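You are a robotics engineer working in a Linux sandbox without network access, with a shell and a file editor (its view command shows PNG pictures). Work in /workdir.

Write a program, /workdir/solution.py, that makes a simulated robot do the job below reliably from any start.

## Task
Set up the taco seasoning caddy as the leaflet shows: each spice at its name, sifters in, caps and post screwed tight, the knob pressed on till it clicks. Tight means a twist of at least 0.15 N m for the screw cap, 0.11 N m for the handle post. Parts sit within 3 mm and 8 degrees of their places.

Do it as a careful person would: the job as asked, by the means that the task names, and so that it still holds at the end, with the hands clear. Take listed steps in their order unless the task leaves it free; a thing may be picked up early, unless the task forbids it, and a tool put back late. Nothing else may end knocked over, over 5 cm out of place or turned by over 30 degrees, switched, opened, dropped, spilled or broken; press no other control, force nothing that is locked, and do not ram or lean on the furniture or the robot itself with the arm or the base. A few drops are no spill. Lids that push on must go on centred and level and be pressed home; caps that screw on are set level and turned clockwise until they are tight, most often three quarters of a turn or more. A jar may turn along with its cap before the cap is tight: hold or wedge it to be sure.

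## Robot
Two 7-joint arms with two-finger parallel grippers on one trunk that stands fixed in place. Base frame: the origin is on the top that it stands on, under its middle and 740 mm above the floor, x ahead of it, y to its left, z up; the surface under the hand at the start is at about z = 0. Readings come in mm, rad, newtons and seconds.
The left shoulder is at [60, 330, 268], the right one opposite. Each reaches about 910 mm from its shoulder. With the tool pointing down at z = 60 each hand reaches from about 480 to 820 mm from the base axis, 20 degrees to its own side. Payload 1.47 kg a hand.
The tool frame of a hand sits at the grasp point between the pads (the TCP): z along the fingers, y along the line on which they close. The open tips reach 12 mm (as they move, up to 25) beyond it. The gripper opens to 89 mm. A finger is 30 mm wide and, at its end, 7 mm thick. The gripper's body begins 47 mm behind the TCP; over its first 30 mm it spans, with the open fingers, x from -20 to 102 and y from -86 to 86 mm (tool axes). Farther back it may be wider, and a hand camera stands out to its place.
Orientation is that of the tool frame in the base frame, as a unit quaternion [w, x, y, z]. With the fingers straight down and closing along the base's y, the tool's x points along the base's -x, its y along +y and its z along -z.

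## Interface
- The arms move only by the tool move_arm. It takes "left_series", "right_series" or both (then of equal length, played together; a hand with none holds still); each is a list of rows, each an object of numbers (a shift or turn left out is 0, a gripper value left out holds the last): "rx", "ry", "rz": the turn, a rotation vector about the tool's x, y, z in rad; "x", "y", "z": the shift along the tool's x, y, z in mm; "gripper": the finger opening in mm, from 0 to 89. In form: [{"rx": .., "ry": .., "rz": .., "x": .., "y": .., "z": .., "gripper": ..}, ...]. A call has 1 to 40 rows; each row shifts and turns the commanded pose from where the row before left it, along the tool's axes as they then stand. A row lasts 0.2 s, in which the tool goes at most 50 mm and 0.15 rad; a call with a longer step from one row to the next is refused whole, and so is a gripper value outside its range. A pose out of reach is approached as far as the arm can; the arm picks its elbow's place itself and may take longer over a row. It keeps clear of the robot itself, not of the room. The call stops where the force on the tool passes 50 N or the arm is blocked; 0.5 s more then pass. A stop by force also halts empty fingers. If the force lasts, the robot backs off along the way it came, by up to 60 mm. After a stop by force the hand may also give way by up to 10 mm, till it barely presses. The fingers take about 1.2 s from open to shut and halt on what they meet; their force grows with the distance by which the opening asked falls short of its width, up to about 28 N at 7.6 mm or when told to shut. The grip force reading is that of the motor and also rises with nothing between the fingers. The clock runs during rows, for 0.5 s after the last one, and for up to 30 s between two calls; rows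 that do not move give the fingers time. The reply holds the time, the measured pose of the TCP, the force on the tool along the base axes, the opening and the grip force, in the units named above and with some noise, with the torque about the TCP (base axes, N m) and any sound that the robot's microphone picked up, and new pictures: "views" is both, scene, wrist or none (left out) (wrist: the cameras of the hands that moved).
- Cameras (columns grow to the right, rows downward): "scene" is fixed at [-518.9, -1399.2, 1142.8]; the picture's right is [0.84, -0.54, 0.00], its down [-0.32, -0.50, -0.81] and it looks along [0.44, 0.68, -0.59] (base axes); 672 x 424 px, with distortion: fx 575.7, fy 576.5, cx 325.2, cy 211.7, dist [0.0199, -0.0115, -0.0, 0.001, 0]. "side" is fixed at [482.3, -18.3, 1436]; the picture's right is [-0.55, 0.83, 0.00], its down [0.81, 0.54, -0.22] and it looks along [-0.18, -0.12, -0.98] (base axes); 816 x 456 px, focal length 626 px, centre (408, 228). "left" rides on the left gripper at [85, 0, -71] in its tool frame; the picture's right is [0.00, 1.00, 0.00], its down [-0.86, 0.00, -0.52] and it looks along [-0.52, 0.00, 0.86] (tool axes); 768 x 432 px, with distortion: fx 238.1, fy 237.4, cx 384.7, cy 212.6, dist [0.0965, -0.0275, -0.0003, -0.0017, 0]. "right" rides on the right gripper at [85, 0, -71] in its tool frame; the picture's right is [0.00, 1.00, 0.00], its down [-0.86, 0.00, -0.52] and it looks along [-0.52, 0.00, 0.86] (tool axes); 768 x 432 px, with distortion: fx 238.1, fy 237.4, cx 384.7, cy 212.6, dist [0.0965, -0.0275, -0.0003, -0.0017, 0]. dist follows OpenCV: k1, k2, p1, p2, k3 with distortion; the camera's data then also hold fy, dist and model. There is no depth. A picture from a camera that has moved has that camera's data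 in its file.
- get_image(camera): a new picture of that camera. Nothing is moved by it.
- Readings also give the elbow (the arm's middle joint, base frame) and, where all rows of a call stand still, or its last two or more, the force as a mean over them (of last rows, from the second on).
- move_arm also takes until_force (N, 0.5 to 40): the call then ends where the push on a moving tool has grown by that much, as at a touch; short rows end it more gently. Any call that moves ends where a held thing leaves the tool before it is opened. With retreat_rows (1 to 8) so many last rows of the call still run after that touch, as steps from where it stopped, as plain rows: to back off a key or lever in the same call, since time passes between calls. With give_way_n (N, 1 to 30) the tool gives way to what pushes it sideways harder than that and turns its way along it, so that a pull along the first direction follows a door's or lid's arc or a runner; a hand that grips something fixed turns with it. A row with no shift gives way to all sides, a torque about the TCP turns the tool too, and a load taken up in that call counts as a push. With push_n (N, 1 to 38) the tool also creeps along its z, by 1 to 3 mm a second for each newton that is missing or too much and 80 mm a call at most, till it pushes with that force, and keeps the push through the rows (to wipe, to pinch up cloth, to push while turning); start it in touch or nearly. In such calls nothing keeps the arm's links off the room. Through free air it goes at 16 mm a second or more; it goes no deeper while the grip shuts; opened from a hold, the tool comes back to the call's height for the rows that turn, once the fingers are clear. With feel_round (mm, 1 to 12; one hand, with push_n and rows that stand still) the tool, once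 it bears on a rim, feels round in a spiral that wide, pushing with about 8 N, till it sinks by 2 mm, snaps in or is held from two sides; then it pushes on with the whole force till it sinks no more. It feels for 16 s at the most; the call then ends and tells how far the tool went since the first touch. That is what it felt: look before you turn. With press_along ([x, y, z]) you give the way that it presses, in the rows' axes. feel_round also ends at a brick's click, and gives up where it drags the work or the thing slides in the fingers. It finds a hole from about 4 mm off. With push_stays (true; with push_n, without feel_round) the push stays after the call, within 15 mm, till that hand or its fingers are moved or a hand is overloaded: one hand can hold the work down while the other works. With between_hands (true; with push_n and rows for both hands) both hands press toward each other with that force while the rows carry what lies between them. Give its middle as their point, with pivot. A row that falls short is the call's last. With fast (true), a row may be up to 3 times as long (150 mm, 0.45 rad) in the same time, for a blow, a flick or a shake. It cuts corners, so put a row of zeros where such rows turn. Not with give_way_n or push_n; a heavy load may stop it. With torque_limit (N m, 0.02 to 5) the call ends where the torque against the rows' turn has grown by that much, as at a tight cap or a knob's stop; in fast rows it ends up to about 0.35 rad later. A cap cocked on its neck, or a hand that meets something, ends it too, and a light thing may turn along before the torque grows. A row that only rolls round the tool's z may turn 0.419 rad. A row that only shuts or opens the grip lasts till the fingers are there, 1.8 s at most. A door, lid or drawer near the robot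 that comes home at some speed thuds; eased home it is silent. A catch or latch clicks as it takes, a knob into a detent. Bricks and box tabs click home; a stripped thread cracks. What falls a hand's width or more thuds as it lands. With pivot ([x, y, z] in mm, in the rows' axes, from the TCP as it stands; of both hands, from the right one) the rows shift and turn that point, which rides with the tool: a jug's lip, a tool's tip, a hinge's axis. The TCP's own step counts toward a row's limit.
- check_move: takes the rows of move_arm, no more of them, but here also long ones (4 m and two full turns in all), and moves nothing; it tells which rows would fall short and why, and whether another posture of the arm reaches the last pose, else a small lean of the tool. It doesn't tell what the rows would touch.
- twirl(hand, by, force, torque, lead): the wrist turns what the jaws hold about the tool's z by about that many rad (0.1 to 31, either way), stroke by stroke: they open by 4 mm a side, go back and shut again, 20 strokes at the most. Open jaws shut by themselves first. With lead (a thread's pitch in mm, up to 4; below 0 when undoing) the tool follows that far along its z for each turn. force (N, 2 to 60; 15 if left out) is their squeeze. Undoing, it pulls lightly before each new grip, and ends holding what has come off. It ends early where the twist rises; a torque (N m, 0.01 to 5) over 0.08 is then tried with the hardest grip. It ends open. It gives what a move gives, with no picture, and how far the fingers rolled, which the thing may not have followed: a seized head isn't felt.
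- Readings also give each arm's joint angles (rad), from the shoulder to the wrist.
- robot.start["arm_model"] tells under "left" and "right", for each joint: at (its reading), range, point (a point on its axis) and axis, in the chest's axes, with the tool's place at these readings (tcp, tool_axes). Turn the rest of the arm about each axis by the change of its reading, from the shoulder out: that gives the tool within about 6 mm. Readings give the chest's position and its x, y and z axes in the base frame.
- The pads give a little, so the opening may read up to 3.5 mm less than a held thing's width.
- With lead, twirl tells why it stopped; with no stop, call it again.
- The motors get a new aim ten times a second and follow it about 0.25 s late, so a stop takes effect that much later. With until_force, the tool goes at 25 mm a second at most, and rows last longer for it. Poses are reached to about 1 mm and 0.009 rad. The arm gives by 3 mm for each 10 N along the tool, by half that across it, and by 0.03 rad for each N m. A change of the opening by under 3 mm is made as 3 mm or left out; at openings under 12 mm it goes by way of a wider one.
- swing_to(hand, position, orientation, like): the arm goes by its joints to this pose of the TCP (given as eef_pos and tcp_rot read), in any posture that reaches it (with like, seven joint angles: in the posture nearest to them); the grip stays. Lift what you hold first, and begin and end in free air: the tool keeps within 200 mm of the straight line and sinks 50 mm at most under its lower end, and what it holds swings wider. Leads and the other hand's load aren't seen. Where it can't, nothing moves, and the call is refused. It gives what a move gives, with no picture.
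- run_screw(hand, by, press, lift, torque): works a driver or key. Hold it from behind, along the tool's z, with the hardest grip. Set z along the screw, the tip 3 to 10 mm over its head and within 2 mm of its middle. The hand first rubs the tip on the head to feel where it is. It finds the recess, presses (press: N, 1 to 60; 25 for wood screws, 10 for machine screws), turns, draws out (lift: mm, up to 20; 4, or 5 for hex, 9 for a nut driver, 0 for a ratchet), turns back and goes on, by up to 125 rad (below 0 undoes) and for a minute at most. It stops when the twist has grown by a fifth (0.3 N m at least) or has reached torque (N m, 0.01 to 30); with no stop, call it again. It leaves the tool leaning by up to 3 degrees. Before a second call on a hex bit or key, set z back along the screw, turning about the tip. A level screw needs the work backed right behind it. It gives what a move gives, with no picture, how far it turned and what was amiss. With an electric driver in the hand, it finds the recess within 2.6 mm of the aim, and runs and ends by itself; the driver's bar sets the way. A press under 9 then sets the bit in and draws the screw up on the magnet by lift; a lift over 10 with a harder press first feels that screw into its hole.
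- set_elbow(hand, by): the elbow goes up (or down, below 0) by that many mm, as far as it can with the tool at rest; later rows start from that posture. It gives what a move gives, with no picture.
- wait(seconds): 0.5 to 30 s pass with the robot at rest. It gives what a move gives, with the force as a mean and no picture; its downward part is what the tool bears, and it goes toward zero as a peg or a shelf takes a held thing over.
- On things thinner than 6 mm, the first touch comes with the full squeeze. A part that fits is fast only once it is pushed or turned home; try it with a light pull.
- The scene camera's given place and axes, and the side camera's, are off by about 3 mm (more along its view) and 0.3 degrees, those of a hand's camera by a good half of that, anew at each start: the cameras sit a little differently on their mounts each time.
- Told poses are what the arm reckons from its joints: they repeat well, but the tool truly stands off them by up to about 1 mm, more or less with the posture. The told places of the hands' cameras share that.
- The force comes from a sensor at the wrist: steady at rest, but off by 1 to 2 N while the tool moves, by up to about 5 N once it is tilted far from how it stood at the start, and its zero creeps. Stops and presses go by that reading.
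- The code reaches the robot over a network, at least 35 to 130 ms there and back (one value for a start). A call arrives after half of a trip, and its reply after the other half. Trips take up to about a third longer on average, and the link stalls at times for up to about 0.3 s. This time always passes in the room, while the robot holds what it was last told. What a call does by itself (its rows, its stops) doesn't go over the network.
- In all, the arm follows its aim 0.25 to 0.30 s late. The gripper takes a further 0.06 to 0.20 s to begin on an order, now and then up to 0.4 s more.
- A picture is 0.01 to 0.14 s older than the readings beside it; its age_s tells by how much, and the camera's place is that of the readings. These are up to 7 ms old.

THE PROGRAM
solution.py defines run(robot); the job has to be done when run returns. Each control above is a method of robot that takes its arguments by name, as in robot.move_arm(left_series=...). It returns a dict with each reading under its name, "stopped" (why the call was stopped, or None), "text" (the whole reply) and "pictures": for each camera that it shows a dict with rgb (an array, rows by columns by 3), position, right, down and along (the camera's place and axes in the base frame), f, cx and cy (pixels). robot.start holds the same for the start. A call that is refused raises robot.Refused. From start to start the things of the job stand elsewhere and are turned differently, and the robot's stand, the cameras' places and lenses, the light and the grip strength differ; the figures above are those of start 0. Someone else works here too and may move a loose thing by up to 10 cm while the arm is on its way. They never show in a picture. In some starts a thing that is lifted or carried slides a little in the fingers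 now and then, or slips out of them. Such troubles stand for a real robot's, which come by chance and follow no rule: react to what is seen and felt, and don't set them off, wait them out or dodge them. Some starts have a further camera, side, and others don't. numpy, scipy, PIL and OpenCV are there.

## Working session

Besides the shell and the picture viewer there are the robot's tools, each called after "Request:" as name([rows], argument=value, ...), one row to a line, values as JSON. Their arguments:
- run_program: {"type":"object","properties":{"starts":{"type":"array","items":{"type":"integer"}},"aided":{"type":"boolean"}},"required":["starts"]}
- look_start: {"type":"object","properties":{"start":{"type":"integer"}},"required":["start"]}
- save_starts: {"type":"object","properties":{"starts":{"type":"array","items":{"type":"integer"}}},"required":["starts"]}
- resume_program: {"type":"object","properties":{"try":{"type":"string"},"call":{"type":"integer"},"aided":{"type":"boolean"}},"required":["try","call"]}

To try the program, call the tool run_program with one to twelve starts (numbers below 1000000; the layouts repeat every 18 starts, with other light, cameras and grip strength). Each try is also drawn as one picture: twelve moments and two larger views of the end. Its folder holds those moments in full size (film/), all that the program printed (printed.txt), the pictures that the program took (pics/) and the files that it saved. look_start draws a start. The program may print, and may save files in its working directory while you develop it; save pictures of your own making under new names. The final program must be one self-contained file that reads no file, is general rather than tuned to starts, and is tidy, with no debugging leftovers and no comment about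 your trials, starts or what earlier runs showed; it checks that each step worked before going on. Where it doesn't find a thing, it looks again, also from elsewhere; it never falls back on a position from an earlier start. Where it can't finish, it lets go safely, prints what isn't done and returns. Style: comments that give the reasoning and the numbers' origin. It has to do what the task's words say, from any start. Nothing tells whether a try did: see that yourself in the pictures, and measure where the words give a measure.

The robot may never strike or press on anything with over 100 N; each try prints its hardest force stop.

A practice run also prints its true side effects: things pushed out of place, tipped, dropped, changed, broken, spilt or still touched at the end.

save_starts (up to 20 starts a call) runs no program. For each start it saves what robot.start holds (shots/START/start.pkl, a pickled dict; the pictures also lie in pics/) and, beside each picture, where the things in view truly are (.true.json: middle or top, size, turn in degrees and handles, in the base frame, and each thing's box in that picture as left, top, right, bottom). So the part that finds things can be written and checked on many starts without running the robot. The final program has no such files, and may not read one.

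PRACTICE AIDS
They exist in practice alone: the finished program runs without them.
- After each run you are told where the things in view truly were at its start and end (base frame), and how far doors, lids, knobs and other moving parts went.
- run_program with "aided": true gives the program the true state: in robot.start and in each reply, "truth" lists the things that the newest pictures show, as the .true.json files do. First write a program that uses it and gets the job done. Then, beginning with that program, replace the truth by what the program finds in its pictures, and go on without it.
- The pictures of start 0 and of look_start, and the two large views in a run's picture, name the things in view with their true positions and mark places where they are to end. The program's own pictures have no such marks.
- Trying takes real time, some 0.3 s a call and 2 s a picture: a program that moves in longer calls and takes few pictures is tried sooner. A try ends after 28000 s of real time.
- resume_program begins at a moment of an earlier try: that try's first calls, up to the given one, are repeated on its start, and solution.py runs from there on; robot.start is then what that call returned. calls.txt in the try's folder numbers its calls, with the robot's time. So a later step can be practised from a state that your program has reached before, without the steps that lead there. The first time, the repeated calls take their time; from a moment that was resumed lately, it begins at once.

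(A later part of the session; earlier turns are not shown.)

```bash
cd /workdir; cat src/80_work.py src/90_job.py
```

```text
# ---------------------------------------------------------------- handling the parts

class Slot:
    """A place on the caddy that takes one part."""

    def __init__(self, room, kind, name, place, below=None):
        self.room, self.kind, self.name, self.place, self.below = room, kind, name, place, below
        self.part, self.done, self.tries = None, False, 0

    def seats(self, height):
        """The poses of a part in this slot with its foot at that height, one for each spin."""
        T = self.room.caddy @ self.place
        return [pose((*T[:2, 3], height), T[:3, :3] @ about_z(spin)) for spin in spins(self.kind)]

    @property
    def beside(self):
        """The parts that this one goes onto."""
        return [self.below.part] + self.below.beside if self.below else []

    def fill(self, part, height):
        self.part, part.T = part, self.seats(height)[0]
        self.room.mounted[part] = np.linalg.inv(self.room.caddy) @ part.T
        if part not in self.room.parts:
            self.room.parts.append(part)

    def empty(self):
        self.room.mounted.pop(self.part, None)
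        self.part = None


def squared(kind, grasp):
    """Shutting the fingers centres a part between the pads and turns it square to them."""
    axis, across = unit(grasp[:3, 2] * (1, 0, 1)), np.array([0, 1, 0])
    pinch = apply(grasp, kind.pinch * UP) * (1, 0, 1)
    return pose(pinch - kind.pinch * axis, np.c_[np.cross(across, axis), across, axis])


class Worker:
    """The steps that touch a part. Each raises Trouble if it did not work."""

    def __init__(self, arm, room, scout, planner):
        self.arm, self.room, self.scout, self.planner = arm, room, scout, planner

    def plan(self, part, slot, near=None):
        return self.planner.grasp(self.arm, part, slot.seats(part.kind.rest), slot.beside, near)

    def pick(self, part, slot, plan):
        """Looks at the part from close by, grasps and lifts it. Tells whether it can go straight in."""
        arm, scout, kind = self.arm, self.scout, part.kind
        scout.doubts.append(Part(kind, part.T))
        for _ in range(3):
            T, play, straight = plan
            hover = backed(T, approach(kind))
            high = scout.lifted(arm, hover)
            # The first picture is taken from 80 mm aside: two lines of sight fix the height.
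            aside = [shifted(high, about_z(bearing(T[:, 0]))[:, :2] @ (-50, way * 60)) for way in (-1, 1)]
            aside.sort(key=lambda A: abs(norm(A[:2, 3] - arm.base) - 380))
            shots = scout.visit(arm, aside + [high], 1)
            if not shots:
                raise Trouble(f'the hand cannot get over the {part.name}')
            arm.move(high, hover, opening=kind.width + play)
            shots.append(arm.look())
            scout.refit(part, shots)
            plan = self.plan(part, slot, T)
            if plan is None:
                raise Trouble(f'there is no way to grasp the {part.name}')
            if norm(turn_vector(plan[0][:3, :3] @ T[:3, :3].T)) < 0.4:
                break
        else:
            raise Trouble(f'the pose of the {part.name} is unclear')
        T, play, straight = plan
        arm.move(backed(T, approach(kind) - 10), opening=kind.width + play)
        self.reach_in(T, part)
        scout.refit(part, shots + [arm.look()])
        self.take_hold(part)
        scout.doubts.pop()
        arm.move(shifted(arm.aim, 25 * UP), step=12)
        return straight

    def reach_in(self, T, part):
        if self.arm.feel((T - self.arm.aim)[:3, 3], 5):
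            raise Trouble(f'the fingers met something on their way to the {part.name}')

    def take_hold(self, part):
        arm = self.arm
        arm.grip(0)
        if abs(arm.opening - part.kind.width) > 3.5:
            raise Trouble(f'the fingers shut to {arm.opening:.0f} mm, which is not the width of the {part.name}')
        arm.held = part, squared(part.kind, np.linalg.inv(arm.tool) @ part.T)

    def foot(self):
        return (self.arm.tool @ self.arm.held[1])[:3, 3]

    def carry(self, goals):
        """Takes the held part to the first of these tool poses that can be reached."""
        part, grasp = self.arm.held
        balls = np.vstack([hand_balls(part.kind.width), held_balls(part, grasp)])
        for goal in goals:
            way = self.planner.route(self.arm, goal, balls, self.room.things([part]) + self.room.ground())
            if way:
                return self.arm.move(*way)
        raise NoWay(f'there is no free way for the {part.name}')

    def check_slide(self, shot):
        """A carried part may have slid down between the pads."""
        arm = self.arm
        part, grasp = arm.held
        T = arm.tool @ grasp
        fits = np.array([fit(part.kind.model, shifted(T, -d * UP), [shot], (0, 0, 3))[0] for d in (0, 3, 6, 9)])
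        mean = support(part.kind.model, np.array([*fits, T]), [shot])[0]
        best = fits[mean[:-1].argmax()]
        if T[2, 3] - best[2, 3] > 1.5 and mean.max() > 1.15 * mean[-1]:
            T = best
        arm.held, part.T = (part, np.linalg.inv(arm.tool) @ T), T

    def let_go(self):
        arm = self.arm
        part, grasp = arm.held
        part.T, arm.held = arm.tool @ grasp, None
        arm.grip(part.kind.width + 9)
        arm.move(backed(arm.aim, approach(part.kind)), step=15)

    def lay_down(self):
        """Sets the held part on a free place of the table; if there is no way to one, right where it is."""
        arm = self.arm
        part, grasp = arm.held
        try:
            self.carry(shifted(T, 20 * UP) for T in self.planner.put_downs(arm, part, grasp, tips(part.kind)))
        except NoWay:
            pass
        arm.feel(-(apply(arm.aim @ grasp, part.kind.hull)[:, 2].min() + 6) * UP, 3)
        self.let_go()

    def free_hand(self):
        """Puts down what the hand holds, if anything, and draws it back."""
        arm = self.arm
        if arm.held:
            arm.move(shifted(arm.aim, 20 * UP), step=10)
            self.lay_down()
        elif arm.aim[2, 3] < SAFE:
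            arm.grip(min(89, arm.opening + 6))
            arm.move(backed(arm.aim, 50), step=15)

    def insert(self, slot):
        """Brings the held part over its slot and feels it in."""
        arm, kind = self.arm, slot.kind
        goals = self.planner.settings(arm, *arm.held, slot.seats(kind.rest), slot.beside, gap=-2)
        self.carry([shifted(T, (kind.rim + 14 - kind.rest) * UP) for T in goals])
        shot = arm.look()
        self.check_slide(shot)
        if not self.scout.follow_caddy([shot]):
            raise Trouble('the caddy is not where it was')
        part, grasp = arm.held
        seat = max(slot.seats(kind.rim + 8), key=lambda T: T[:3, 0] @ part.T[:3, 0])
        arm.heard = ''
        # Feeling round finds a hole from 3 mm off; the ring of further tries widens that to 6.
        for offset in np.vstack([np.zeros(2), circle(3.5, 5)]):
            arm.move(shifted(seat @ np.linalg.inv(grasp), (*offset, 0)), step=5)
            arm.feel((kind.rest - kind.rim - 12) * UP, 6 if kind is SHAKER else 4)
            # A cap passes the sifter first and the neck next, and may catch on each.
            last = np.inf
            while kind.rest + kind.slack < self.foot()[2] < last - 1.5:
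                last = self.foot()[2]
                arm.push([{}] * 3, 8, feel_round=3)
                arm.ease(8)
            if self.foot()[2] <= kind.rest + kind.slack:
                return
            arm.move(shifted(arm.aim, (kind.rim + 5 - self.foot()[2]) * UP), step=5)
        raise Trouble(f'the {part.name} does not go in')

    def start_thread(self, torque):
        """Turns the held part clockwise about its own axis as far as the wrist goes, pressing lightly."""
        arm = self.arm
        axis = pose(self.foot())
        angles = np.arange(0.14, 2.2 - arm.sense * arm.joints[6], 0.14)
        turned = [axis @ pose(R=about_z(-a)) @ np.linalg.inv(axis) @ arm.aim for a in angles]
        arm.push(arm.rows(turned, 30)[:40], 6, torque_limit=torque)
        arm.aim = arm.tool

    def tool_over(self, slot, height, opening, roll):
        """A pose straight above the slot, with the last joint as near to that angle as the room allows."""
        rated = []
        for seat in slot.seats(height):
            T = pointing(seat[:3, 3], bearing(seat[:, 0]))
            joints = self.arm.solve(T)
            if joints is not None:
                least = clearance(hand_balls(opening), T, self.room.things([slot.part, *slot.beside]))[0]
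                rated.append((abs(joints[6] - roll) + max(0, 6 - least), T))
        if not rated:
            raise Trouble(f'the {slot.name} is out of reach')
        return min(rated, key=lambda r: r[0])[1]

    def press(self, slot):
        """Presses a sifter or the knob home with the fingertips, 14 mm apart."""
        arm, kind = self.arm, slot.kind
        T = self.tool_over(slot, kind.home + kind.height + finger_reach(14), 14, arm.joints[6])

        def is_home():
            return 'snap' in arm.heard if kind is KNOB else arm.tool[2, 3] < T[2, 3] + 1.2

        self.scout.travel(arm, shifted(T, 45 * UP))
        arm.move(shifted(T, 15 * UP), step=6, opening=14)
        if not arm.feel(-20 * UP, 4):
            raise Trouble(f'the {slot.name} is not to be felt')
        # The arm bends outwards under the load; giving way sideways keeps that from tipping the work.
        arm.play([{}] * 12, push_n=38, give_way_n=2)
        if not is_home():
            arm.play([{'z': 1}] * 4 + [{}] * 3)     # 7 N more, still under the robot's stop at 50
        home = is_home()
        arm.ease(38)
        arm.move(shifted(arm.aim, 45 * UP), step=8, opening=50)
        if not home:
            raise Trouble(f'the {slot.name} has not gone home')

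    def screw(self, slot):
        """Grasps a cap or the post straight from above and turns it till it is tight."""
        arm, kind, part = self.arm, slot.kind, slot.part
        T = self.tool_over(slot, part.T[2, 3] + kind.pinch + finger_reach(kind.width) - kind.depth, kind.width + 12,
                           -2 * arm.sense)
        self.scout.travel(arm, backed(T, approach(kind)))
        arm.grip(kind.width + 12)
        self.reach_in(T, part)
        self.take_hold(part)
        if kind is CAP:
            self.start_thread(kind.torque)
        arm.held = None
        reply = arm.call('twirl', hand=arm.name, by=25, force=20, torque=kind.torque, lead=kind.lead)
        arm.aim = arm.tool
        arm.move(backed(arm.aim, approach(kind)), step=15)
        if 'rose to the torque' not in reply['text']:
            raise Trouble(f'the {slot.name} did not come tight')

    def sitting(self, slot, shots):
        """The part that the pictures show sitting straight in the slot, or None."""
        kind = slot.kind
        self.scout.follow_caddy(shots)
        there = slot.seats(kind.rest)[0]
        for shot in shots:
            shot.hide(self.room.blinds([p for p in self.room.parts if p.kind is kind and norm((p.T - there)[:3, 3]) < 20]))
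        found = best_fit(kind, [slot.seats(z)[0] for z in {kind.rest, kind.home}], shots, lean=0.05)
        off = (found.T - there)[:3, 3]
        seen = found.quality > 0.8 * kind.clear and found.rating > 4.5
        return found if seen and norm(off[:2]) < 3 and off[2] < kind.slack + 1 and tilt(found.T) < 6 * DEG else None

    def inspect(self, slot):
        """Looks at the slot from where the hand is, and once more from another side."""
        arm, point = self.arm, apply(slot.seats(slot.kind.rest)[0], slot.kind.middle)
        turned = wrap(bearing(arm.aim[:, 0]) - bearing(point[:2] - arm.base)) / DEG
        angles = sorted((-100, -50, 0, 50, 100), key=lambda a: abs(abs(a - turned) - 90))
        found = self.sitting(slot, [arm.look()] + self.scout.views(arm, point, angles, 1))
        if found is None:
            raise Trouble(f'the {slot.name} does not sit right')
        return found.T[2, 3]

    def fasten(self, slot):
        kind = slot.kind
        if kind in (SIFTER, KNOB):
            self.press(slot)
        elif kind in (CAP, POST):
            self.screw(slot)
            if self.inspect(slot) > kind.home + 2.5:
                raise Trouble(f'the {slot.name} binds before it is down')
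        slot.fill(slot.part, kind.home)
        slot.done = True

# ---------------------------------------------------------------- the job

class Job:
    def __init__(self, robot):
        readings = dict(robot.start)
        self.left, self.right = self.arms = [Arm(robot, name, readings) for name in ('left', 'right')]
        self.room = Room(self.arms)
        self.scout, planner = Scout(self.room), Planner(self.room)
        self.workers = {arm: Worker(arm, self.room, self.scout, planner) for arm in self.arms}
        self.kinds = {self.left: (SHAKER, POST), self.right: (SIFTER, CAP, KNOB)}   # what lies on each side
        self.slots = []
        self.arm, self.slot = self.left, None       # the ones at work

    def use(self, arm):
        """Only one arm is over the table at a time."""
        if arm is not self.arm:
            self.scout.park(self.arm)
            self.arm = arm
        return self.workers[arm]

    def survey(self):
        scout, room, scans = self.scout, self.room, {}
        for arm in sorted(self.arms, key=lambda a: a.side * a.aim[1, 3]):
            arm.move(pointing((340, arm.side * 450, 280), bearing(arm.aim[:, 0])))
        for arm in self.arms:
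            self.use(arm)
            scans[arm] = scout.scan(arm)
            learn_wood(arm.camera, scans[arm])
        scout.find_furniture(scans[self.left] + scans[self.right])
        close = []
        for arm in self.arms[::-1]:
            self.use(arm)
            close += scout.calibrate(arm)
        pockets, _ = read_pockets(room.caddy, close)
        for spice, k in pockets.items():
            shaker = Slot(room, SHAKER, spice, POCKETS[k])
            sifter = Slot(room, SIFTER, 'sifter of ' + spice, POCKETS[k], shaker)
            self.slots += [shaker, sifter, Slot(room, CAP, 'cap of ' + spice, POCKETS[k], sifter)]
        post = Slot(room, POST, 'post', np.eye(4))
        self.slots += [post, Slot(room, KNOB, 'knob', np.eye(4), post)]
        for arm in self.arms:
            scout.take_stock(scans[arm], self.kinds[arm], [arm.side])

    def todo(self, kind):
        return sorted((s for s in self.slots if s.kind is kind and not s.done), key=lambda s: s.tries)

    def choose(self, kind):
        """The next slot, its part, the arm and a grasp. What gave trouble, tilts or lies comes last."""
        slots = self.todo(kind)
        loose = [p for p in self.room.parts if p.kind is kind and p not in self.room.mounted]
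        pairs = [(s, p) for s in slots for p in loose if p.name == s.name] if kind is SHAKER else [(slots[0], p) for p in loose]
        pairs.sort(key=lambda sp: (sp[0].tries, tilt(sp[1].T) > 0.1, tilt(sp[1].T) > 0.8))
        for arm in sorted(self.arms, key=lambda a: kind not in self.kinds[a]):
            for slot, part in pairs:
                # An arm works on its own side and on the caddy, never under the other arm.
                if arm.side * (part.centre[1] - self.room.caddy[1, 3]) > -150:
                    plan = self.workers[arm].plan(part, slot)
                    if plan:
                        return slot, part, arm, plan
        return None

    def advance(self, kind):
        """Gets one more part of this kind into its slot and fastens it."""
        slot = next((s for s in self.todo(kind) if s.part), None)
        if slot is None:
            choice = self.choose(kind)
            if choice is None:
                self.search_all(kind)
                choice = self.choose(kind)
            if choice is None:
                self.todo(kind)[0].tries += 3
                raise Trouble(f'no {kind.name} is to be found or grasped')
            slot, part, arm, plan = choice
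        self.slot = slot
        slot.tries += 1
        if slot.part is None:
            worker = self.use(arm)
            if not worker.pick(part, slot, plan):
                worker.lay_down()
                raise Trouble(f'the {part.name} was set down for a better grasp')
            worker.insert(slot)
            if kind is POST:
                worker.start_thread(kind.torque)
            worker.let_go()
            slot.fill(part, worker.inspect(slot))
        self.workers[self.arm].fasten(slot)

    def look_again(self):
        """After any trouble: empties the hand, sees what the slot holds, and where all loose parts are."""
        arm, scout, slot = self.arm, self.scout, self.slot
        worker = self.workers[arm]
        worker.free_hand()
        shots = scout.views(arm, arm.tool[:3, 3] * (1, 1, 0)) + scout.scan(arm)
        scout.refind_caddy(shots)
        if slot and not slot.done:
            close = scout.views(arm, apply(slot.seats(slot.kind.rest)[0], slot.kind.middle))
            found = worker.sitting(slot, close)
            slot.empty()
            if found:
                found.name = slot.name if slot.kind is SHAKER else found.name
                slot.fill(found, found.T[2, 3])
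            shots += close
        scout.take_stock(shots, self.kinds[arm], [arm.side])

    def search_all(self, kind):
        """Looks over the whole table with both hands, from other places than before."""
        shots = []
        for arm in sorted(self.arms, key=lambda a: a is not self.arm):
            self.use(arm)
            shots += self.scout.scan(arm, 230) + self.scout.scan(arm, 450)
            shots += self.scout.views(arm, self.room.caddy[:3, 3] + 100 * UP, (-100, 0, 100))
        self.scout.take_stock(shots, [kind], [1, -1])

    def run(self):
        """The leaflet's order: shakers, sifters, caps, post, knob."""
        self.survey()
        for kind in KINDS:
            upset = False
            while self.todo(kind):
                try:
                    if upset:
                        self.look_again()
                    upset = False
                    self.advance(kind)
                except Trouble as trouble:
                    self.todo(kind)[-1].tries += upset
                    if self.todo(kind)[-1].tries > 8:
                        raise
                    print(f'{trouble}; looking again')
                    upset = True

    def leave(self):
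        self.workers[self.arm].free_hand()
        self.scout.park(self.arm)


def run(robot):
    job = Job(robot)
    for step in (job.run, job.leave):
        try:
            step()
        except Trouble as trouble:
            print(f'Stopped: {trouble}')
    missing = [slot.name for slot in job.slots if not slot.done] if job.slots else ['everything']
    print('Not done: ' + ', '.join(missing) if missing else 'The caddy is set up.')
```

```bash
cd /workdir; cat src/20_shot.py src/30_find.py; cat dev.py devexp.py lv.sh
```

```text
# ---------------------------------------------------------------- pictures and model fitting

def sample(image, uv):
    """Bilinear look-up at any array of pixel positions; zero outside the picture."""
    flat = np.float32(uv).reshape(-1, 2)
    rows = -(-len(flat) // 1024)
    padded = np.resize(flat, (rows, 1024, 2)) if rows > 1 else flat[None]
    out = cv2.remap(image, padded, None, cv2.INTER_LINEAR)
    return out.reshape(-1, *image.shape[2:])[:len(flat)].reshape(*uv.shape[:-1], *image.shape[2:])


def finger_reach(opening):
    """How far the tips stand beyond the TCP: 12 mm when open, more as their 55 mm links swing in."""
    return np.sqrt(55.0 ** 2 - (opening / 2 - 9.0) ** 2) - 30.0


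class Camera:
    """What is learnt about one hand camera: how it really sits on its mount, and its colour cast."""

    def __init__(self):
        self.mount = np.eye(4)
        self.wood = None


class Shot:
    """One undistorted picture of a hand camera, with its edge maps."""

    def __init__(self, picture, camera, tool, opening):
        self.camera, self.tool = camera, tool
        self.f = np.array([picture['f'], picture.get('fy', picture['f'])], np.float32)
        self.centre = np.array([picture['cx'], picture['cy']], np.float32)
        K = np.array([[self.f[0], 0, self.centre[0]], [0, self.f[1], self.centre[1]], [0, 0, 1.0]])
        size = picture['rgb'].shape[1::-1]
        maps = cv2.initUndistortRectifyMap(K, np.array(picture.get('dist', [0] * 5), float), None, K, size, cv2.CV_32FC1)
        self.rgb = cv2.remap(picture['rgb'], *maps, cv2.INTER_CUBIC, borderMode=cv2.BORDER_REPLICATE)
        R = Rotation.from_matrix([picture['right'], picture['down'], picture['along']]).as_matrix()
        self.told = pose(-R @ np.array(picture['position'], float), R)
        self.soft = cv2.GaussianBlur(self.rgb, (0, 0), 1.2)
        self.levels = self.edge_maps()
        self.clear = self.beside_gripper(opening) & (maps[0] > 2) & (maps[0] < size[0] - 3) \
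            & (maps[1] > 2) & (maps[1] < size[1] - 3)
        self.hide([])

    @property
    def view(self):
        """Takes base coordinates to camera coordinates."""
        return self.camera.mount @ self.told

    @property
    def eye(self):
        return np.linalg.inv(self.view)[:3, 3]

    def pixels(self, points):
        q = apply(self.view, points)
        return q[..., :2] / np.maximum(q[..., 2:], 1) * self.f + self.centre

    def edge_maps(self):
        """Per pixel: the brightness gradient, and the colour gradient with its angle doubled (which
        drops its sign). Both are divided by their neighbourhood's strongest, so that faint and strong
        edges count alike whatever the exposure. Three coarser levels serve the wide searches."""
        smooth = cv2.GaussianBlur(np.float32(self.rgb), (0, 0), 0.8)
        # Shadows change brightness and not hue, so the two hue channels count more.
        mixed = cv2.transform(smooth, np.array([[0.33, 0.34, 0.33], [0.7, -0.7, 0], [0.3, 0.3, -0.6]]))
        gx, gy = (cv2.Sobel(mixed, -1, dx, 1 - dx, scale=0.125) for dx in (1, 0))
        total = np.ones((1, 3))
        cos2, sin2 = cv2.transform(gx * gx - gy * gy, total), cv2.transform(2 * gx * gy, total)
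        strength = np.sqrt(cv2.magnitude(cos2, sin2)) + 1e-3
        # The floor is the grain and the wood's figure: 0.8 grey levels a pixel, plus 2.5 %.
        scale = cv2.blur(cv2.dilate(strength, np.ones((5, 5))) + 0.025 * mixed[..., 0], (3, 3)) + 0.8
        level = cv2.merge([gx[..., 0] / scale, gy[..., 0] / scale, cos2 / strength / scale, sin2 / strength / scale])
        levels = [np.int16(level * 1000)]
        for _ in range(3):
            level = cv2.pyrDown(level)
            # Thin edges fade as they spread; the gain brings them back to full strength.
            levels.append(np.int16(level * 1000 * 1.5 ** len(levels)))
        return levels

    def beside_gripper(self, opening):
        mask = np.ones(self.rgb.shape[:2], np.uint8)
        half, tip = opening / 2, finger_reach(opening)
        finger = grid((-16, 16), (half - 0.5, half + 13), (tip + 1, tip - 50))
        links = grid((-13, 13), (half + 5, half + 26), (tip - 36, tip - 50))
        links = np.vstack([links, grid((-15, 15), (30, 58 + half / 2), (-50,))])
        body = grid((-20, 36), (-62, 62), (-47, -62))
        for points in (finger, finger * (1, -1, 1), links, links * (1, -1, 1), body):
            self.fill(mask, apply(self.tool, points), 0)
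        return cv2.erode(mask, np.ones((9, 5))) > 0

    def fill(self, image, points, value):
        uv = np.int32(np.clip(self.pixels(points), -4000, 4000).round())
        cv2.fillConvexPoly(image, cv2.convexHull(uv), value)

    def hide(self, hulls):
        """Notes how far one can see at each pixel, given the corner points of things in the way."""
        depth = np.full(self.clear.shape, 5000, np.int16)
        far = [apply(self.view, h)[:, 2] for h in hulls]
        for i in np.argsort([-z.mean() for z in far]):
            if far[i].min() > 10:
                self.fill(depth, hulls[i], int(far[i].mean()))
        self.depth = depth * self.clear

    def in_field(self, points, radius):
        q = apply(self.view, points)
        return (np.abs(q[..., :2]) < q[..., 2:] * self.centre / self.f + 1.5 * radius).all(-1)

    def sees(self, uv, depth):
        h, w = self.depth.shape
        u, v = np.clip(uv[..., 0], 0, w - 1).astype(int), np.clip(uv[..., 1], 0, h - 1).astype(int)
        return (depth > 20) & (depth < self.depth[v, u])

    def tint(self, points):
        """The colour at these points as (brightness, red over green, yellow over blue), in logarithms
        and relative to the table's wood, which takes out the exposure and the cast. NaN where hidden."""
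        uv = self.pixels(points)
        f = np.log((sample(self.soft, uv) + 8.0) / (self.camera.wood + 8))
        f = f @ np.array([[1 / 3, 1, 0.5], [1 / 3, -1, 0.5], [1 / 3, 0, -1]])
        return np.where(self.sees(uv, apply(self.view, points)[..., 2])[..., None], f, np.nan)

    def project(self, model, T):
        """The model's pieces for a stack of model-to-camera poses: pixel, normal, weight, contrast."""
        model, R, t = np.float32(model), np.float32(T[:, :3, :3]), np.float32(T[:, None, :3, 3])
        eye = -(t @ R)[:, 0]
        left, right = (eye @ n.T > (n * model[:, :3]).sum(1) for n in (model[:, 6:9], model[:, 9:12]))
        q, d = model[:, :3] @ R.transpose(0, 2, 1) + t, model[:, 3:6] @ R.transpose(0, 2, 1)
        z = np.maximum(q[..., 2:], 1)
        uv = q[..., :2] / z
        along = (d[..., :2] - uv * d[..., 2:]) * (self.f / z)
        length = np.hypot(along[..., 0], along[..., 1]) + 1e-6
        normal = np.stack([-along[..., 1] / length, along[..., 0] / length], -1)
        uv = uv * self.f + self.centre
        both = left & right
        weight = ((left ^ right) * model[:, 12] + both * model[:, 14]) * length * self.sees(uv, z[..., 0])
        return uv, normal, weight, (np.float32(left) - right) * model[:, 13] + both * model[:, 15]

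    def response(self, uv, normal, contrast, level=0):
        """How well the picture shows such an edge there, from -1 to 1."""
        m = sample(self.levels[level], uv / 2 ** level) * np.float32(0.001)
        nx, ny = normal[..., 0], normal[..., 1]
        return np.where(contrast != 0, contrast * (m[..., 0] * nx + m[..., 1] * ny),
                        m[..., 2] * (nx * nx - ny * ny) + m[..., 3] * 2 * nx * ny)


def support(model, poses, shots, level=0):
    """For each pose: the mean response along the model's visible edges, and the root of their length
    in pixels. The first says how well it fits; the product of the two, how sure that is."""
    total, length = np.zeros(len(poses)), np.zeros(len(poses))
    for shot in shots:
        T = shot.view @ poses
        near = np.flatnonzero(shot.in_field(poses[:, :3, 3], norm(model[:, :3]).max()))
        for i in np.array_split(near, len(near) // 600 + 1) if len(near) else []:
            uv, normal, weight, contrast = shot.project(model, T[i])
            total[i] += (weight * shot.response(uv, normal, contrast, level)).sum(1)
            length[i] += weight.sum(1)
    # 30 pixels of doubt keep a pose of which hardly anything shows from scoring well.
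    return total / (length + 30), np.sqrt(length)


def fit(model, T, shots, spread, reaches=(4, 3, 2, 1.5, 1, 1), pivot=0.0, axes=np.eye(3)):
    """Pulls the model onto the nearest edges in the shots, by Gauss-Newton steps.

    spread says how far the pose may be off: 3 shifts, 3 turns (along the given axes, about the
    point at the height pivot on the model's z), and optionally 6 more for the camera's mount.
    A zero holds that freedom fast. reaches are the search ranges of the rounds, in pixels.
    Returns the pose and the change of the mount."""
    spread = np.r_[spread, np.zeros(12 - len(spread))]
    free = np.eye(12)[spread > 0] * spread[spread > 0, None]
    centre = apply(T, (0, 0, pivot))

    def poses(x):
        d = x @ free
        moves, mounts = np.tile(np.eye(4), (2, len(d), 1, 1))
        moves[:, :3, :3], mounts[:, :3, :3] = turn(d[:, 3:6] @ axes.T), turn(d[:, 9:])
        moves[:, :3, 3], mounts[:, :3, 3] = centre - moves[:, :3, :3] @ centre + d[:, :3] @ axes.T, d[:, 6:9]
        return moves @ T, mounts

    x, nudge = np.zeros(len(free)), 0.02
    for reach in reaches:
        things, mounts = poses(x + nudge * np.eye(len(x) + 1, len(x), -1))
        offsets = np.float32(np.linspace(-1, 1, 17) * (1.5 * reach + 0.5))
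        H, g = np.eye(len(x)), -x
        for shot in shots:
            uv, normal, weight, contrast = shot.project(model, mounts @ shot.view @ things)
            on = weight[0] > 0
            if not on.any():
                continue
            uv, normal, weight, contrast = uv[:, on], normal[0, on], weight[0, on], contrast[0, on]
            J = ((uv[1:] - uv[0]) * normal).sum(-1).T / nudge
            profile = shot.response(uv[0, :, None] + offsets[:, None] * normal[:, None], normal[:, None], contrast[:, None])
            rows = np.arange(len(profile))
            k = np.clip((profile * np.exp(-0.3 * (offsets / reach) ** 2)).argmax(1), 1, len(offsets) - 2)
            a, b, c = profile[rows, k - 1], profile[rows, k], profile[rows, k + 1]
            miss = offsets[k] + (offsets[1] - offsets[0]) * np.clip((c - a) / np.maximum(4 * b - 2 * a - 2 * c, 1e-3), -1, 1)
            # One independent measure for each 10 pixels of clear edge, good to half the reach.
            w = 0.4 * weight * np.maximum(b - 0.1, 0) / (reach ** 2 + 2 * miss ** 2)
            H, g = H + J.T @ (J * w[:, None]), g + J.T @ (w * miss)
        x = x + np.linalg.solve(H, g)
    things, mounts = poses(x[None])
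    return things[0], mounts[0]


# ---------------------------------------------------------------- finding things

def learn_wood(camera, shots):
    """The table is the commonest brown thing in a survey; its colour is the reference for all others."""
    r, g, b = np.vstack([s.rgb[::4, ::4][s.clear[::4, ::4]] for s in shots]).T.astype(float)
    brown = (r > g) & (g > b) & (b < 0.6 * r) & (r > 50)
    camera.wood = np.median(np.c_[r, g, b][brown], 0)


def likeness(kind, points, shots, facing=np.zeros(3)):
    """From 0 to 1, how well each set of points (second last axis) has each of the kind's tints.
    Shade mostly moves brightness; a hue scatters the more, the stronger it is."""
    scatter = (0.55, 0.12, 0.3) + np.abs(kind.tints) * (0, 0.2, 0.3)
    total, seen = 0.0, 0.0
    for shot in shots:
        match = np.exp(-0.5 * (((shot.tint(points)[..., None, :] - kind.tints) / scatter) ** 2).sum(-1))
        # Near pictures say more than far ones, and glass mirrors the room when seen at a slant.
        sight = shot.eye - points
        square = np.where(facing.any(-1), np.maximum((unit(sight) * facing).sum(-1) - 0.3, 0), 1)
        weight = np.isfinite(match) * (square / np.maximum(norm(sight), 150) ** 2)[..., None]
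        total, seen = total + (np.nan_to_num(match) * weight).sum(-2), seen + weight.sum(-2)
    return total / (seen + 1e-6)


def attitudes(kind, fallen):
    """The ways a part can rest on a level top at height 0, with its middle over the origin."""
    ways = [about_z(a * DEG) for a in (range(0, 90, 15) if kind.square else (0,))]
    if fallen:
        step = 10 if kind is POST else 20
        ways = [about_z(a * DEG) @ turn((0, 90 * DEG, 0)) for a in range(0, 360, step)]
        if kind.flat:
            # Upside down, or with one side up on the edge of a mat.
            ways += [FLIPPED[:3, :3]] + [turn((x, y, 0)) for x, y in circle(24 * DEG, 8)]
    return np.array([pose(-R @ kind.middle * (1, 1, 0) - UP * (kind.hull @ R[2]).min(), R) for R in ways])


class Part:
    def __init__(self, kind, T):
        self.kind, self.T = kind, T
        self.name = kind.name
        self.rating = self.quality = 0.0

    @property
    def centre(self):
        return apply(self.T, self.kind.middle)

    @property
    def hull(self):
        return apply(self.T, self.kind.hull)

    def tints(self, shots):
        skin = self.kind.skin
        return likeness(self.kind, apply(self.T, skin[:, :3]), shots, skin[:, 3:] @ self.T[:3, :3].T)


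def best_fit(kind, seeds, shots, reaches=(4, 3, 2, 1.5, 1, 1), lean=0.15):
    """Fits the model from each seed and returns the best supported result as a part."""
    spread = (4, 4, 4, lean, lean, 0.15 * kind.square)
    fits = np.array([fit(kind.model, T, shots, spread, reaches, kind.height / 2, T[:3, :3])[0] for T in seeds])
    mean, root = support(kind.model, fits, shots)
    i = np.argmax(mean * root)
    part = Part(kind, fits[i])
    part.quality = mean[i]
    part.rating = mean[i] * root[i] * np.sqrt(part.tints(shots).max())
    return part


def search(kind, places, shots, fallen, most):
    """Looks for parts resting at the given places (x, y, height of the top there). Colour picks the
    places worth trying, the blurred edges rank them, and the best are fitted in full."""
    ways = attitudes(kind, fallen)
    inside = np.c_[circle(kind.radius / 2, 3), [apply(ways[0], kind.middle)[2]] * 3]
    places = places[likeness(kind, places[:, None] + inside, shots).max(-1) > 0.15]
    poses = np.tile(ways, (len(places), 1, 1, 1))
    poses[:, :, :3, 3] += places[:, None]
    poses = poses.reshape(-1, 4, 4)
    if len(poses) > 8000:
        poses = poses[np.argsort(-np.prod(support(kind.model[::7], poses, shots, 1), 0))[:8000]]
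    score = np.prod(support(kind.model, poses, shots, 1), 0)
    centres = poses[:, :3, :3] @ kind.middle + poses[:, :3, 3]
    found = []
    while len(found) < most and (score > 1).any():
        near = norm(centres - centres[score.argmax()]) < max(kind.radius, 17)
        rivals = np.flatnonzero(near)[np.argsort(-score[near])[:5]]
        found.append(best_fit(kind, poses[rivals], shots))
        score[near] = 0
    return found


def overlap(a, b):
    """Whether two finds cannot both be real, because their axes come too near each other."""
    axes = [apply(p.T, p.kind.middle + np.outer(np.linspace(-1, 1, 9), UP) * max(p.kind.height / 2 - p.kind.radius, 0)) for p in (a, b)]
    return norm(axes[0][:, None] - axes[1]).min() < 0.75 * (a.kind.radius + b.kind.radius)


def find(kind, places, shots, known=(), most=10, fallen=True):
    """The parts of a kind that the shots show, standing or fallen, best first, apart from known ones."""
    found = []
    tried = search(kind, places, shots, False, most) + (search(kind, places, shots, True, most) if fallen else [])
    for part in sorted(tried, key=lambda p: -p.rating):
        if part.rating > 4 and part.quality > kind.clear and not any(overlap(part, o) for o in found + list(known)):
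            found.append(part)
    return found


def name_shakers(found, shots, taken=()):
    """Gives each spice that is still wanted the candidate that suits it best, all taken together."""
    merit = np.array([p.rating * p.tints(shots) / p.tints(shots).max() for p in found]).reshape(-1, len(SPICES))
    merit[:, [spice in taken for spice in SPICES]] = 0
    named = []
    for i, k in zip(*linear_sum_assignment(-np.log(merit + 0.1))):
        if merit[i, k] > 3:
            found[i].name = list(SPICES)[k]
            named.append(found[i])
    return named


def flat_poses(xyyaw):
    poses = np.tile(np.eye(4), (len(xyyaw), 1, 1))
    poses[:, :2, 3], poses[:, :3, :3] = xyyaw[:, :2], about_z(xyyaw[:, 2])
    return poses


def find_standing(model, xyyaw, shots):
    """The best pose of a large thing that stands on the table, and its support."""
    poses = flat_poses(xyyaw)
    best = np.argsort(-np.prod(support(model[::len(model) // 60], poses, shots, 2), 0))[:8]
    fits = np.array([fit(model, T, shots, (8, 8, 0, 0, 0, 0.1), (6, 4, 3, 2, 1))[0] for T in poses[best]])
    mean, root = support(model, fits, shots)
    return fits[np.argmax(mean * root)], mean[np.argmax(mean * root)]


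def reads_as(grey, word):
    """How well dark lettering, three pixels to the mm, matches the word in plain bold capitals."""
    font = ImageFont.load_default(60)
    sheet = Image.new('L', (500, 100))
    ImageDraw.Draw(sheet).text((10, 10), word, 255, font, stroke_width=2, stroke_fill=255)
    letters = np.float32(sheet.crop(sheet.getbbox()))

    def strokes(image):
        return cv2.GaussianBlur(image, (0, 0), 1.5) - cv2.GaussianBlur(image, (0, 0), 6)

    # The words fill 46 to 54 mm of the label's 58; a capital is about 0.95 as wide as it is high.
    sizes = [(w, round(w / len(word) / aspect)) for w in range(138, 163, 3) for aspect in (0.8, 0.95)]
    patterns = (np.pad(cv2.resize(letters, size, interpolation=cv2.INTER_AREA), 3) for size in sizes)
    return max(cv2.matchTemplate(-strokes(grey), strokes(p), cv2.TM_CCOEFF_NORMED).max() for p in patterns)


def read_pockets(caddy, shots):
    """Reads the label on the rim before each pocket. Returns each spice's pocket number, and by
    how much this reading beats the next best one."""
    match = np.zeros((5, 5))
    # The label's middle lies 36 mm out from the pocket's, and the letters' feet point outwards.
    on_label = grid(36 + np.arange(-24, 25) / 3, np.arange(-87, 88) / 3, (0,))
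    for k, pocket in enumerate(POCKETS):
        T = caddy @ pocket
        points = apply(T, on_label)
        # The pocket's wall hides the label from a camera on its inner side.
        usable = [s for s in shots if s.sees(s.pixels(points), 50).all()]
        if usable:
            shot = max(usable, key=lambda s: unit(s.eye - points.mean(0)) @ (T[:3, 0] + UP))
            grey = np.float32(sample(shot.rgb, shot.pixels(points)).mean(-1).reshape(49, -1))
            match[:, k] = [reads_as(grey, word) for word in SPICES]
    orders = np.array(list(itertools.permutations(range(5))))
    totals = match[np.arange(5), orders].sum(1)
    second, best = np.argsort(totals)[-2:]
    return dict(zip(SPICES, orders[best])), totals[best] - totals[second]



# ================================================================ DEV ONLY
import sys, time, pickle, traceback, os, functools
_real_run = run
_st = dict(n=0, truth=None, job=None, t=0, pics=0)
np.set_printoptions(suppress=True, linewidth=220, precision=1)
def L(*a): print(f"[{_st['n']} {_st['t']:.0f}s]", *a, flush=True)
class _Logged:
    def __init__(s, r): s.r = r; s.start = r.start; s.Refused = r.Refused
    def __getattr__(s, name):
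        def f(**kw):
            _st['n'] += 1
            try: rep = getattr(s.r, name)(**kw)
            except s.r.Refused as e:
                L('REFUSED', name, e, kw.get('position'), kw.get('like')); raise
            if name == 'get_image':
                _st['truth'] = rep.get('truth'); _st['pics'] += 1
                h = kw['camera']; p = dict(rep['pictures'][h]); p['rgb'] = cv2.imencode('.png', p['rgb'], [cv2.IMWRITE_PNG_COMPRESSION, 1])[1]
                job = _st['job']; arm = job.left if h == 'left' else job.right
                p.update(solids=[[q.__dict__ for q in l] for l in (job.room.fixed, job.room.mats.values())], leaflet=job.room.leaflet, joints=arm.joints, hand=h, tool=arm.tool, opening=arm.opening, truth=rep.get('truth'), mount=arm.camera.mount, wood=arm.camera.wood, caddy=job.room.caddy,
                         held=arm.held and (arm.held[0].name, arm.held[1]), parts=[(q.kind.name, q.name, q.T, q in job.room.mounted) for q in job.room.parts])
                pickle.dump(p, open(f"s{_st['n']:04d}.pkl", 'wb'))
                return rep
            _st['t'] = rep['t']
            h = kw.get('hand') or ('left' if 'left_series' in kw else 'right')
            extra = [l for l in rep['text'].split('\n') if not l.startswith(('t:', 'left_', 'right_', 'chest', 'left joints', 'right joints'))]
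            extra = ' '.join(extra).replace("the force on the tool changed by as much as was asked; the commanded pose now lies on the row's line, as far along as the tool got", 'TOUCH')
            opts = {k: v for k, v in kw.items() if k not in ('left_series', 'right_series', 'hand', 'position', 'orientation', 'like')}
            n = len(kw.get(h + '_series', []))
            L('   .', h[0], name[:5], n or '', opts or '', rep[h + '_eef_pos'], 'F', rep[h + '_wrist_force'], 'w', rep[h + '_gripper_width'], 'j3,7', rep[h + '_joint angles'][2::4], extra)
            return rep
        return f
def _near(part):
    key = {'shaker': 'shaker', 'sifter': 'sifter', 'cap': 'cap', 'post': 'post'}.get(part.kind.name)
    c = [t for t in (_st['truth'] or []) if key and key in t['name']]
    if not c: return ''
    t = min(c, key=lambda t: norm(part.centre - t['centre']))
    return f"err {part.centre - t['centre']} {t['name'].split()[0]} tilt {t['tilt']}"
def _hook(cls, name, after):
    old = getattr(cls, name)
    def new(self, *a, **k):
        t0 = time.process_time()
        try: r = old(self, *a, **k)
        except Trouble as e:
            if not getattr(e, 'told', 0): L('TROUBLE in', name, e); e.told = 1
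            raise
        dt = time.process_time() - t0
        msg = after(self, r, *a, **k)
        if msg: L(name, msg, f'({dt:.1f}s)' if dt > 1 else '')
        return r
    setattr(cls, name, new)
def _c(room): return f'{room.caddy[:2, 3].round(2).tolist()} {bearing(room.caddy[:, 0]) / DEG:.2f}'
def _plan(p): return None if p is None else f"at {p[0][:3, 3]} yaw {bearing(p[0][:, 0]) / DEG:.0f} slant {180 - tilt(p[0]) / DEG:.0f} play {p[1]} straight {p[2]}"
_hook(Scout, 'refit', lambda s, r, part, shots: f"{part.name} {part.centre} tilt {tilt(part.T) / DEG:.1f} q {part.quality:.2f} last {support(part.kind.model, part.T[None], shots[-1:])[0][0]:.2f} {_near(part)}"
      + (f' tints {(part.tints(shots) * 100).round()}' if part.kind is SHAKER else ''))
_hook(Scout, 'follow_caddy', lambda s, r, shots: f"{r} {_c(s.room)} q {support(CADDY, s.room.caddy[None], shots)[0][0]:.2f}")
_hook(Scout, 'calibrate', lambda s, r, arm: f"{arm.name} {_c(s.room)} q {support(CADDY, s.room.caddy[None], r)[0][0]:.2f} {arm.camera.mount[:3, 3]}")
_hook(Scout, 'take_stock', lambda s, r, shots, kinds, sides: ' '.join(f"{p.name[:4]}{p.centre.round().astype(int).tolist()}/{tilt(p.T) / DEG:.0f}/r{p.rating:.0f}".replace(' ', '') for p in s.room.parts if p.kind in kinds and p not in s.room.mounted) + '.')
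_hook(Job, 'choose', lambda s, r, *a: f"== {r[0].name}: {r[1].name} {r[1].centre} {r[2].name} {_plan(r[3])}" if r else 'NONE')
_hook(Worker, 'take_hold', lambda s, r, part: f"{part.name} foot {s.arm.held[1][:3, 3]} lean {lean_of(s.arm.held[1]) / DEG:.1f}")
_hook(Worker, 'check_slide', lambda s, r, shot: f"foot {s.arm.held[1][:3, 3]} q {support(s.arm.held[0].kind.model, s.arm.held[0].T[None], [shot])[0][0]:.2f} {_near(s.arm.held[0])}")
_hook(Worker, 'insert', lambda s, r, slot: f"{slot.kind.name} foot at {s.foot() - slot.seats(slot.kind.rest)[0][:3, 3]}")
_old_best = best_fit
def best_fit(kind, seeds, shots, *a, **k):
    p = _old_best(kind, seeds, shots, *a, **k)
    f = sys._getframe(1)
    if f.f_code.co_name == 'sitting':
        L('seat', f.f_back.f_code.co_name, f.f_back.f_back.f_code.co_name, kind.name, 'off', (p.T - f.f_locals['there'])[:3, 3], f'tilt {tilt(p.T) / DEG:.1f} q {p.quality:.2f} rating {p.rating:.1f} n {len(shots)}', _near(p))
    return p
for _n in ('pick', 'press', 'screw', 'carry', 'inspect', 'fasten', 'free_hand'): _hook(Worker, _n, lambda *a, **k: None)
for _n in ('look_again', 'advance', 'survey', 'search_all', 'leave'): _hook(Job, _n, lambda *a, **k: None)
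_old_read = read_pockets
def read_pockets(c, shots):
    r = _old_read(c, shots); L('read_pockets', [round(bearing((c @ POCKETS[k])[:, 0]) / DEG / 36) % 10 for k in r[0].values()] == [5, 9, 7, 1, 3], round(r[1], 2)); return r
_old_init = Job.__init__
def _init(self, robot): _st['job'] = self; _old_init(self, robot)
Job.__init__ = _init
def run(robot):
    out = sys.stdout; sys.stdout = open('log.txt', 'w'); t0 = time.time()
    try: _real_run(_Logged(robot))
    except BaseException: traceback.print_exc(file=sys.stdout)
    L('END', f'cpu {time.process_time():.0f} real {time.time() - t0:.0f} pics {_st["pics"]} MB {__import__("resource").getrusage(0).ru_maxrss // 1024}')
    sys.stdout.flush(); sys.stdout = out
    lines = open('log.txt').read().split('\n')
    print(' | '.join(l[:90] for l in lines[-3:]), 'troubles', sum('TROUBLE' in l for l in lines))

if os.path.exists('/workdir/devexp.py'): exec(open('/workdir/devexp.py').read())
# starts >= 1000: mini job with deliberate drops
_k = int(os.getcwd().split('start')[-1])
_rng = np.random.default_rng(_k)
if _k >= 1000:
    _old_survey = Job.survey
    def _survey(self):
        _old_survey(self); keep = list(_rng.choice(list(SPICES), 2, replace=False))
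        self.slots = [s for s in self.slots if s.kind in (POST, KNOB) or s.name.split()[-1] in keep]
    Job.survey = _survey
    _old_insert = Worker.insert; _dropped = {}
    def _insert(self, slot):
        arm, kind = self.arm, slot.kind
        if _dropped.get(kind, 0) >= 1: return _old_insert(self, slot)
        _dropped[kind] = _dropped.get(kind, 0) + 1
        part, grasp = arm.held
        for _ in range(200):
            spots = self.planner.free_spots(arm, part); p = spots[_rng.integers(len(spots))] * (1, 1, 0)
            p[0] = min(p[0], 430)
            lean = _rng.choice([-50, -45, 50, 60]) * DEG
            T = pointing(p + (_rng.uniform(110, 140) + 70 * (kind is POST)) * UP, _rng.uniform(0, 6.3), lean)
            if arm.solve(T) is None or not self.scout.is_free([T], 20): continue
            try: self.carry([T]); break
            except NoWay: pass
        arm.held = None; arm.grip(kind.width + 20); arm.play([{}] * 8)
        L('DROPPED', part.name, T[:3, 3], lean / DEG)
        raise Trouble('dev drop')
    Worker.insert = _insert
#!/bin/bash
# lv.sh run a b [all] : log lines for calls a..b
if [ -n "$4" ]; then awk -F'[][ ]' -v a=$2 -v b=$3 '$2>=a && $2<=b' runs/$1/log.txt | cut -c1-260; else awk -F'[][ ]' -v a=$2 -v b=$3 '$2>=a && $2<=b' runs/$1/log.txt | grep -v '    \. \|follow_caddy True' | cut -c1-230; fi
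```

```bash
cd /workdir; ./lv.sh 018_start0 170 190 all; tail -22 runs/018_start0/log.txt | cut -c1-200
```

```text
[171 295s]    . l swing   [304.1, -205.8, 175.0] F [-0.2, -0.1, 0.3] w 57.2 j3,7 [0.002, 0.93] 
[172 295s] follow_caddy True [345.1, -200.34] 36.08 q 0.54 
[172 295s] seat look_again new shaker off [ 2.  -4.  -1.9] tilt 3.6 q 0.11 rating 1.8 n 2 err [-46.  -64.8  -2. ] oregano tilt 0
[172 295s] take_stock CHIL[408,13,28]/90/r17 CUMI[176,-259,21]/90/r9 post[440,140,75]/0/r18. (31.4s)
[172 295s] choose == CHILLI: CHILLI [408.   13.3  28.2] left at [422.8  18.7  38.7] yaw 19 slant 40 play 14 straight False 
[173 326s]    . l move_ 1  [303.3, -204.8, 195.0] F [-0.5, -0.1, -0.4] w 57.2 j3,7 [0.005, 0.93] 
[174 328s]    . l swing   [397.4, 73.4, 194.9] F [-0.4, -0.4, 0.0] w 57.2 j3,7 [0.009, 0.607] 
[176 331s]    . l move_ 6  [464.3, 33.3, 92.6] F [-0.5, -0.2, 0.3] w 57.2 j3,7 [0.03, 0.588] 
[177 331s] refit CHILLI [408.   13.2  28. ] tilt 90.0 q 0.51 last 0.45 err [ 0.  -0.8  0. ] chilli tilt 90 tints [19.  9.  5.  1.  0.] 
[178 332s]    . l move_ 1  [458.9, 31.1, 84.0] F [0.0, 0.0, 0.0] w 57.2 j3,7 [0.031, 0.59] 
[179 335s]    . l move_ 12 {'until_force': 5} [423.1, 17.8, 39.1] F [0.0, -0.3, 0.2] w 57.2 j3,7 [0.054, 0.565] 
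[180 335s] refit CHILLI [408.3  13.4  28. ] tilt 90.0 q 0.51 last 0.31 err [ 0.3 -0.6  0. ] chilli tilt 90 tints [10.  4.  3.  1.  0.] 
[181 337s]    . l move_ 1  [423.3, 18.6, 39.0] F [-0.2, 0.1, 0.4] w 42.1 j3,7 [0.052, 0.565] 
[181 337s] take_hold CHILLI foot [-36.5   0.   45. ] lean 50.0 
[182 339s]    . l move_ 3  [423.3, 18.3, 64.0] F [-0.1, -0.3, -0.5] w 42.1 j3,7 [0.054, 0.586] 
[183 343s]    . l move_ 15  [397.5, 9.9, 84.3] F [0.0, -0.4, -0.3] w 42.1 j3,7 [-0.15, 2.423] 
[184 344s]    . l move_ 7 {'until_force': 3} [397.7, 9.6, 63.9] F [-0.1, -0.6, 0.8] w 42.1 j3,7 [-0.15, 2.475] stopped in row 6 (left hand): TOUCH
[185 346s]    . l move_ 1  [397.0, 10.1, 63.9] F [0.0, -0.4, 0.2] w 51.2 j3,7 [-0.148, 2.477] 
[186 347s]    . l move_ 5  [347.5, -7.5, 107.8] F [0.1, -0.9, 0.1] w 51.2 j3,7 [-0.066, 2.4] 
[186 347s] TROUBLE in advance the CHILLI was set down for a better grasp
[187 348s]    . l move_ 1  [347.5, -7.6, 107.6] F [-0.1, -0.5, 0.0] w 57.2 j3,7 [-0.066, 2.4] 
[188 350s]    . l move_ 4  [311.9, -20.9, 140.3] F [0.1, -0.3, 0.0] w 57.2 j3,7 [-0.005, 2.354] 
[188 350s] follow_caddy False [345.1, -200.34] 36.08 q 0.00 
[188 350s] follow_caddy False [345.1, -200.34] 36.08 q 0.00 
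[188 350s] END cpu 96 real 453 pics 63 MB 468
    try: _real_run(_Logged(robot))
         ~~~~~~~~~^^^^^^^^^^^^^^^^
  File "solution.py", line 1696, in run
    step()
    ~~~~^^
  File "solution.py", line 1677, in run
    self.look_again()
    ~~~~~~~~~~~~~~~^^
  File "solution.py", line 1744, in new
    try: r = old(self, *a, **k)
             ~~~^^^^^^^^^^^^^^^
  File "solution.py", line 1652, in look_again
    found = worker.sitting(slot, close)
  File "solution.py", line 1530, in sitting
    found = best_fit(kind, [slot.seats(z)[0] for z in {kind.rest, kind.home}], shots, lean=0.05)
  File "solution.py", line 1766, in best_fit
    p = _old_best(kind, seeds, shots, *a, **k)
  File "solution.py", line 476, in best_fit
    part.rating = mean[i] * root[i] * np.sqrt(part.tints(shots).max())
                                              ^^^^^^^^^^^^^^^^^^^^^
AttributeError: 'float' object has no attribute 'max'
[188 350s] END cpu 96 real 453 pics 63 MB 468
```

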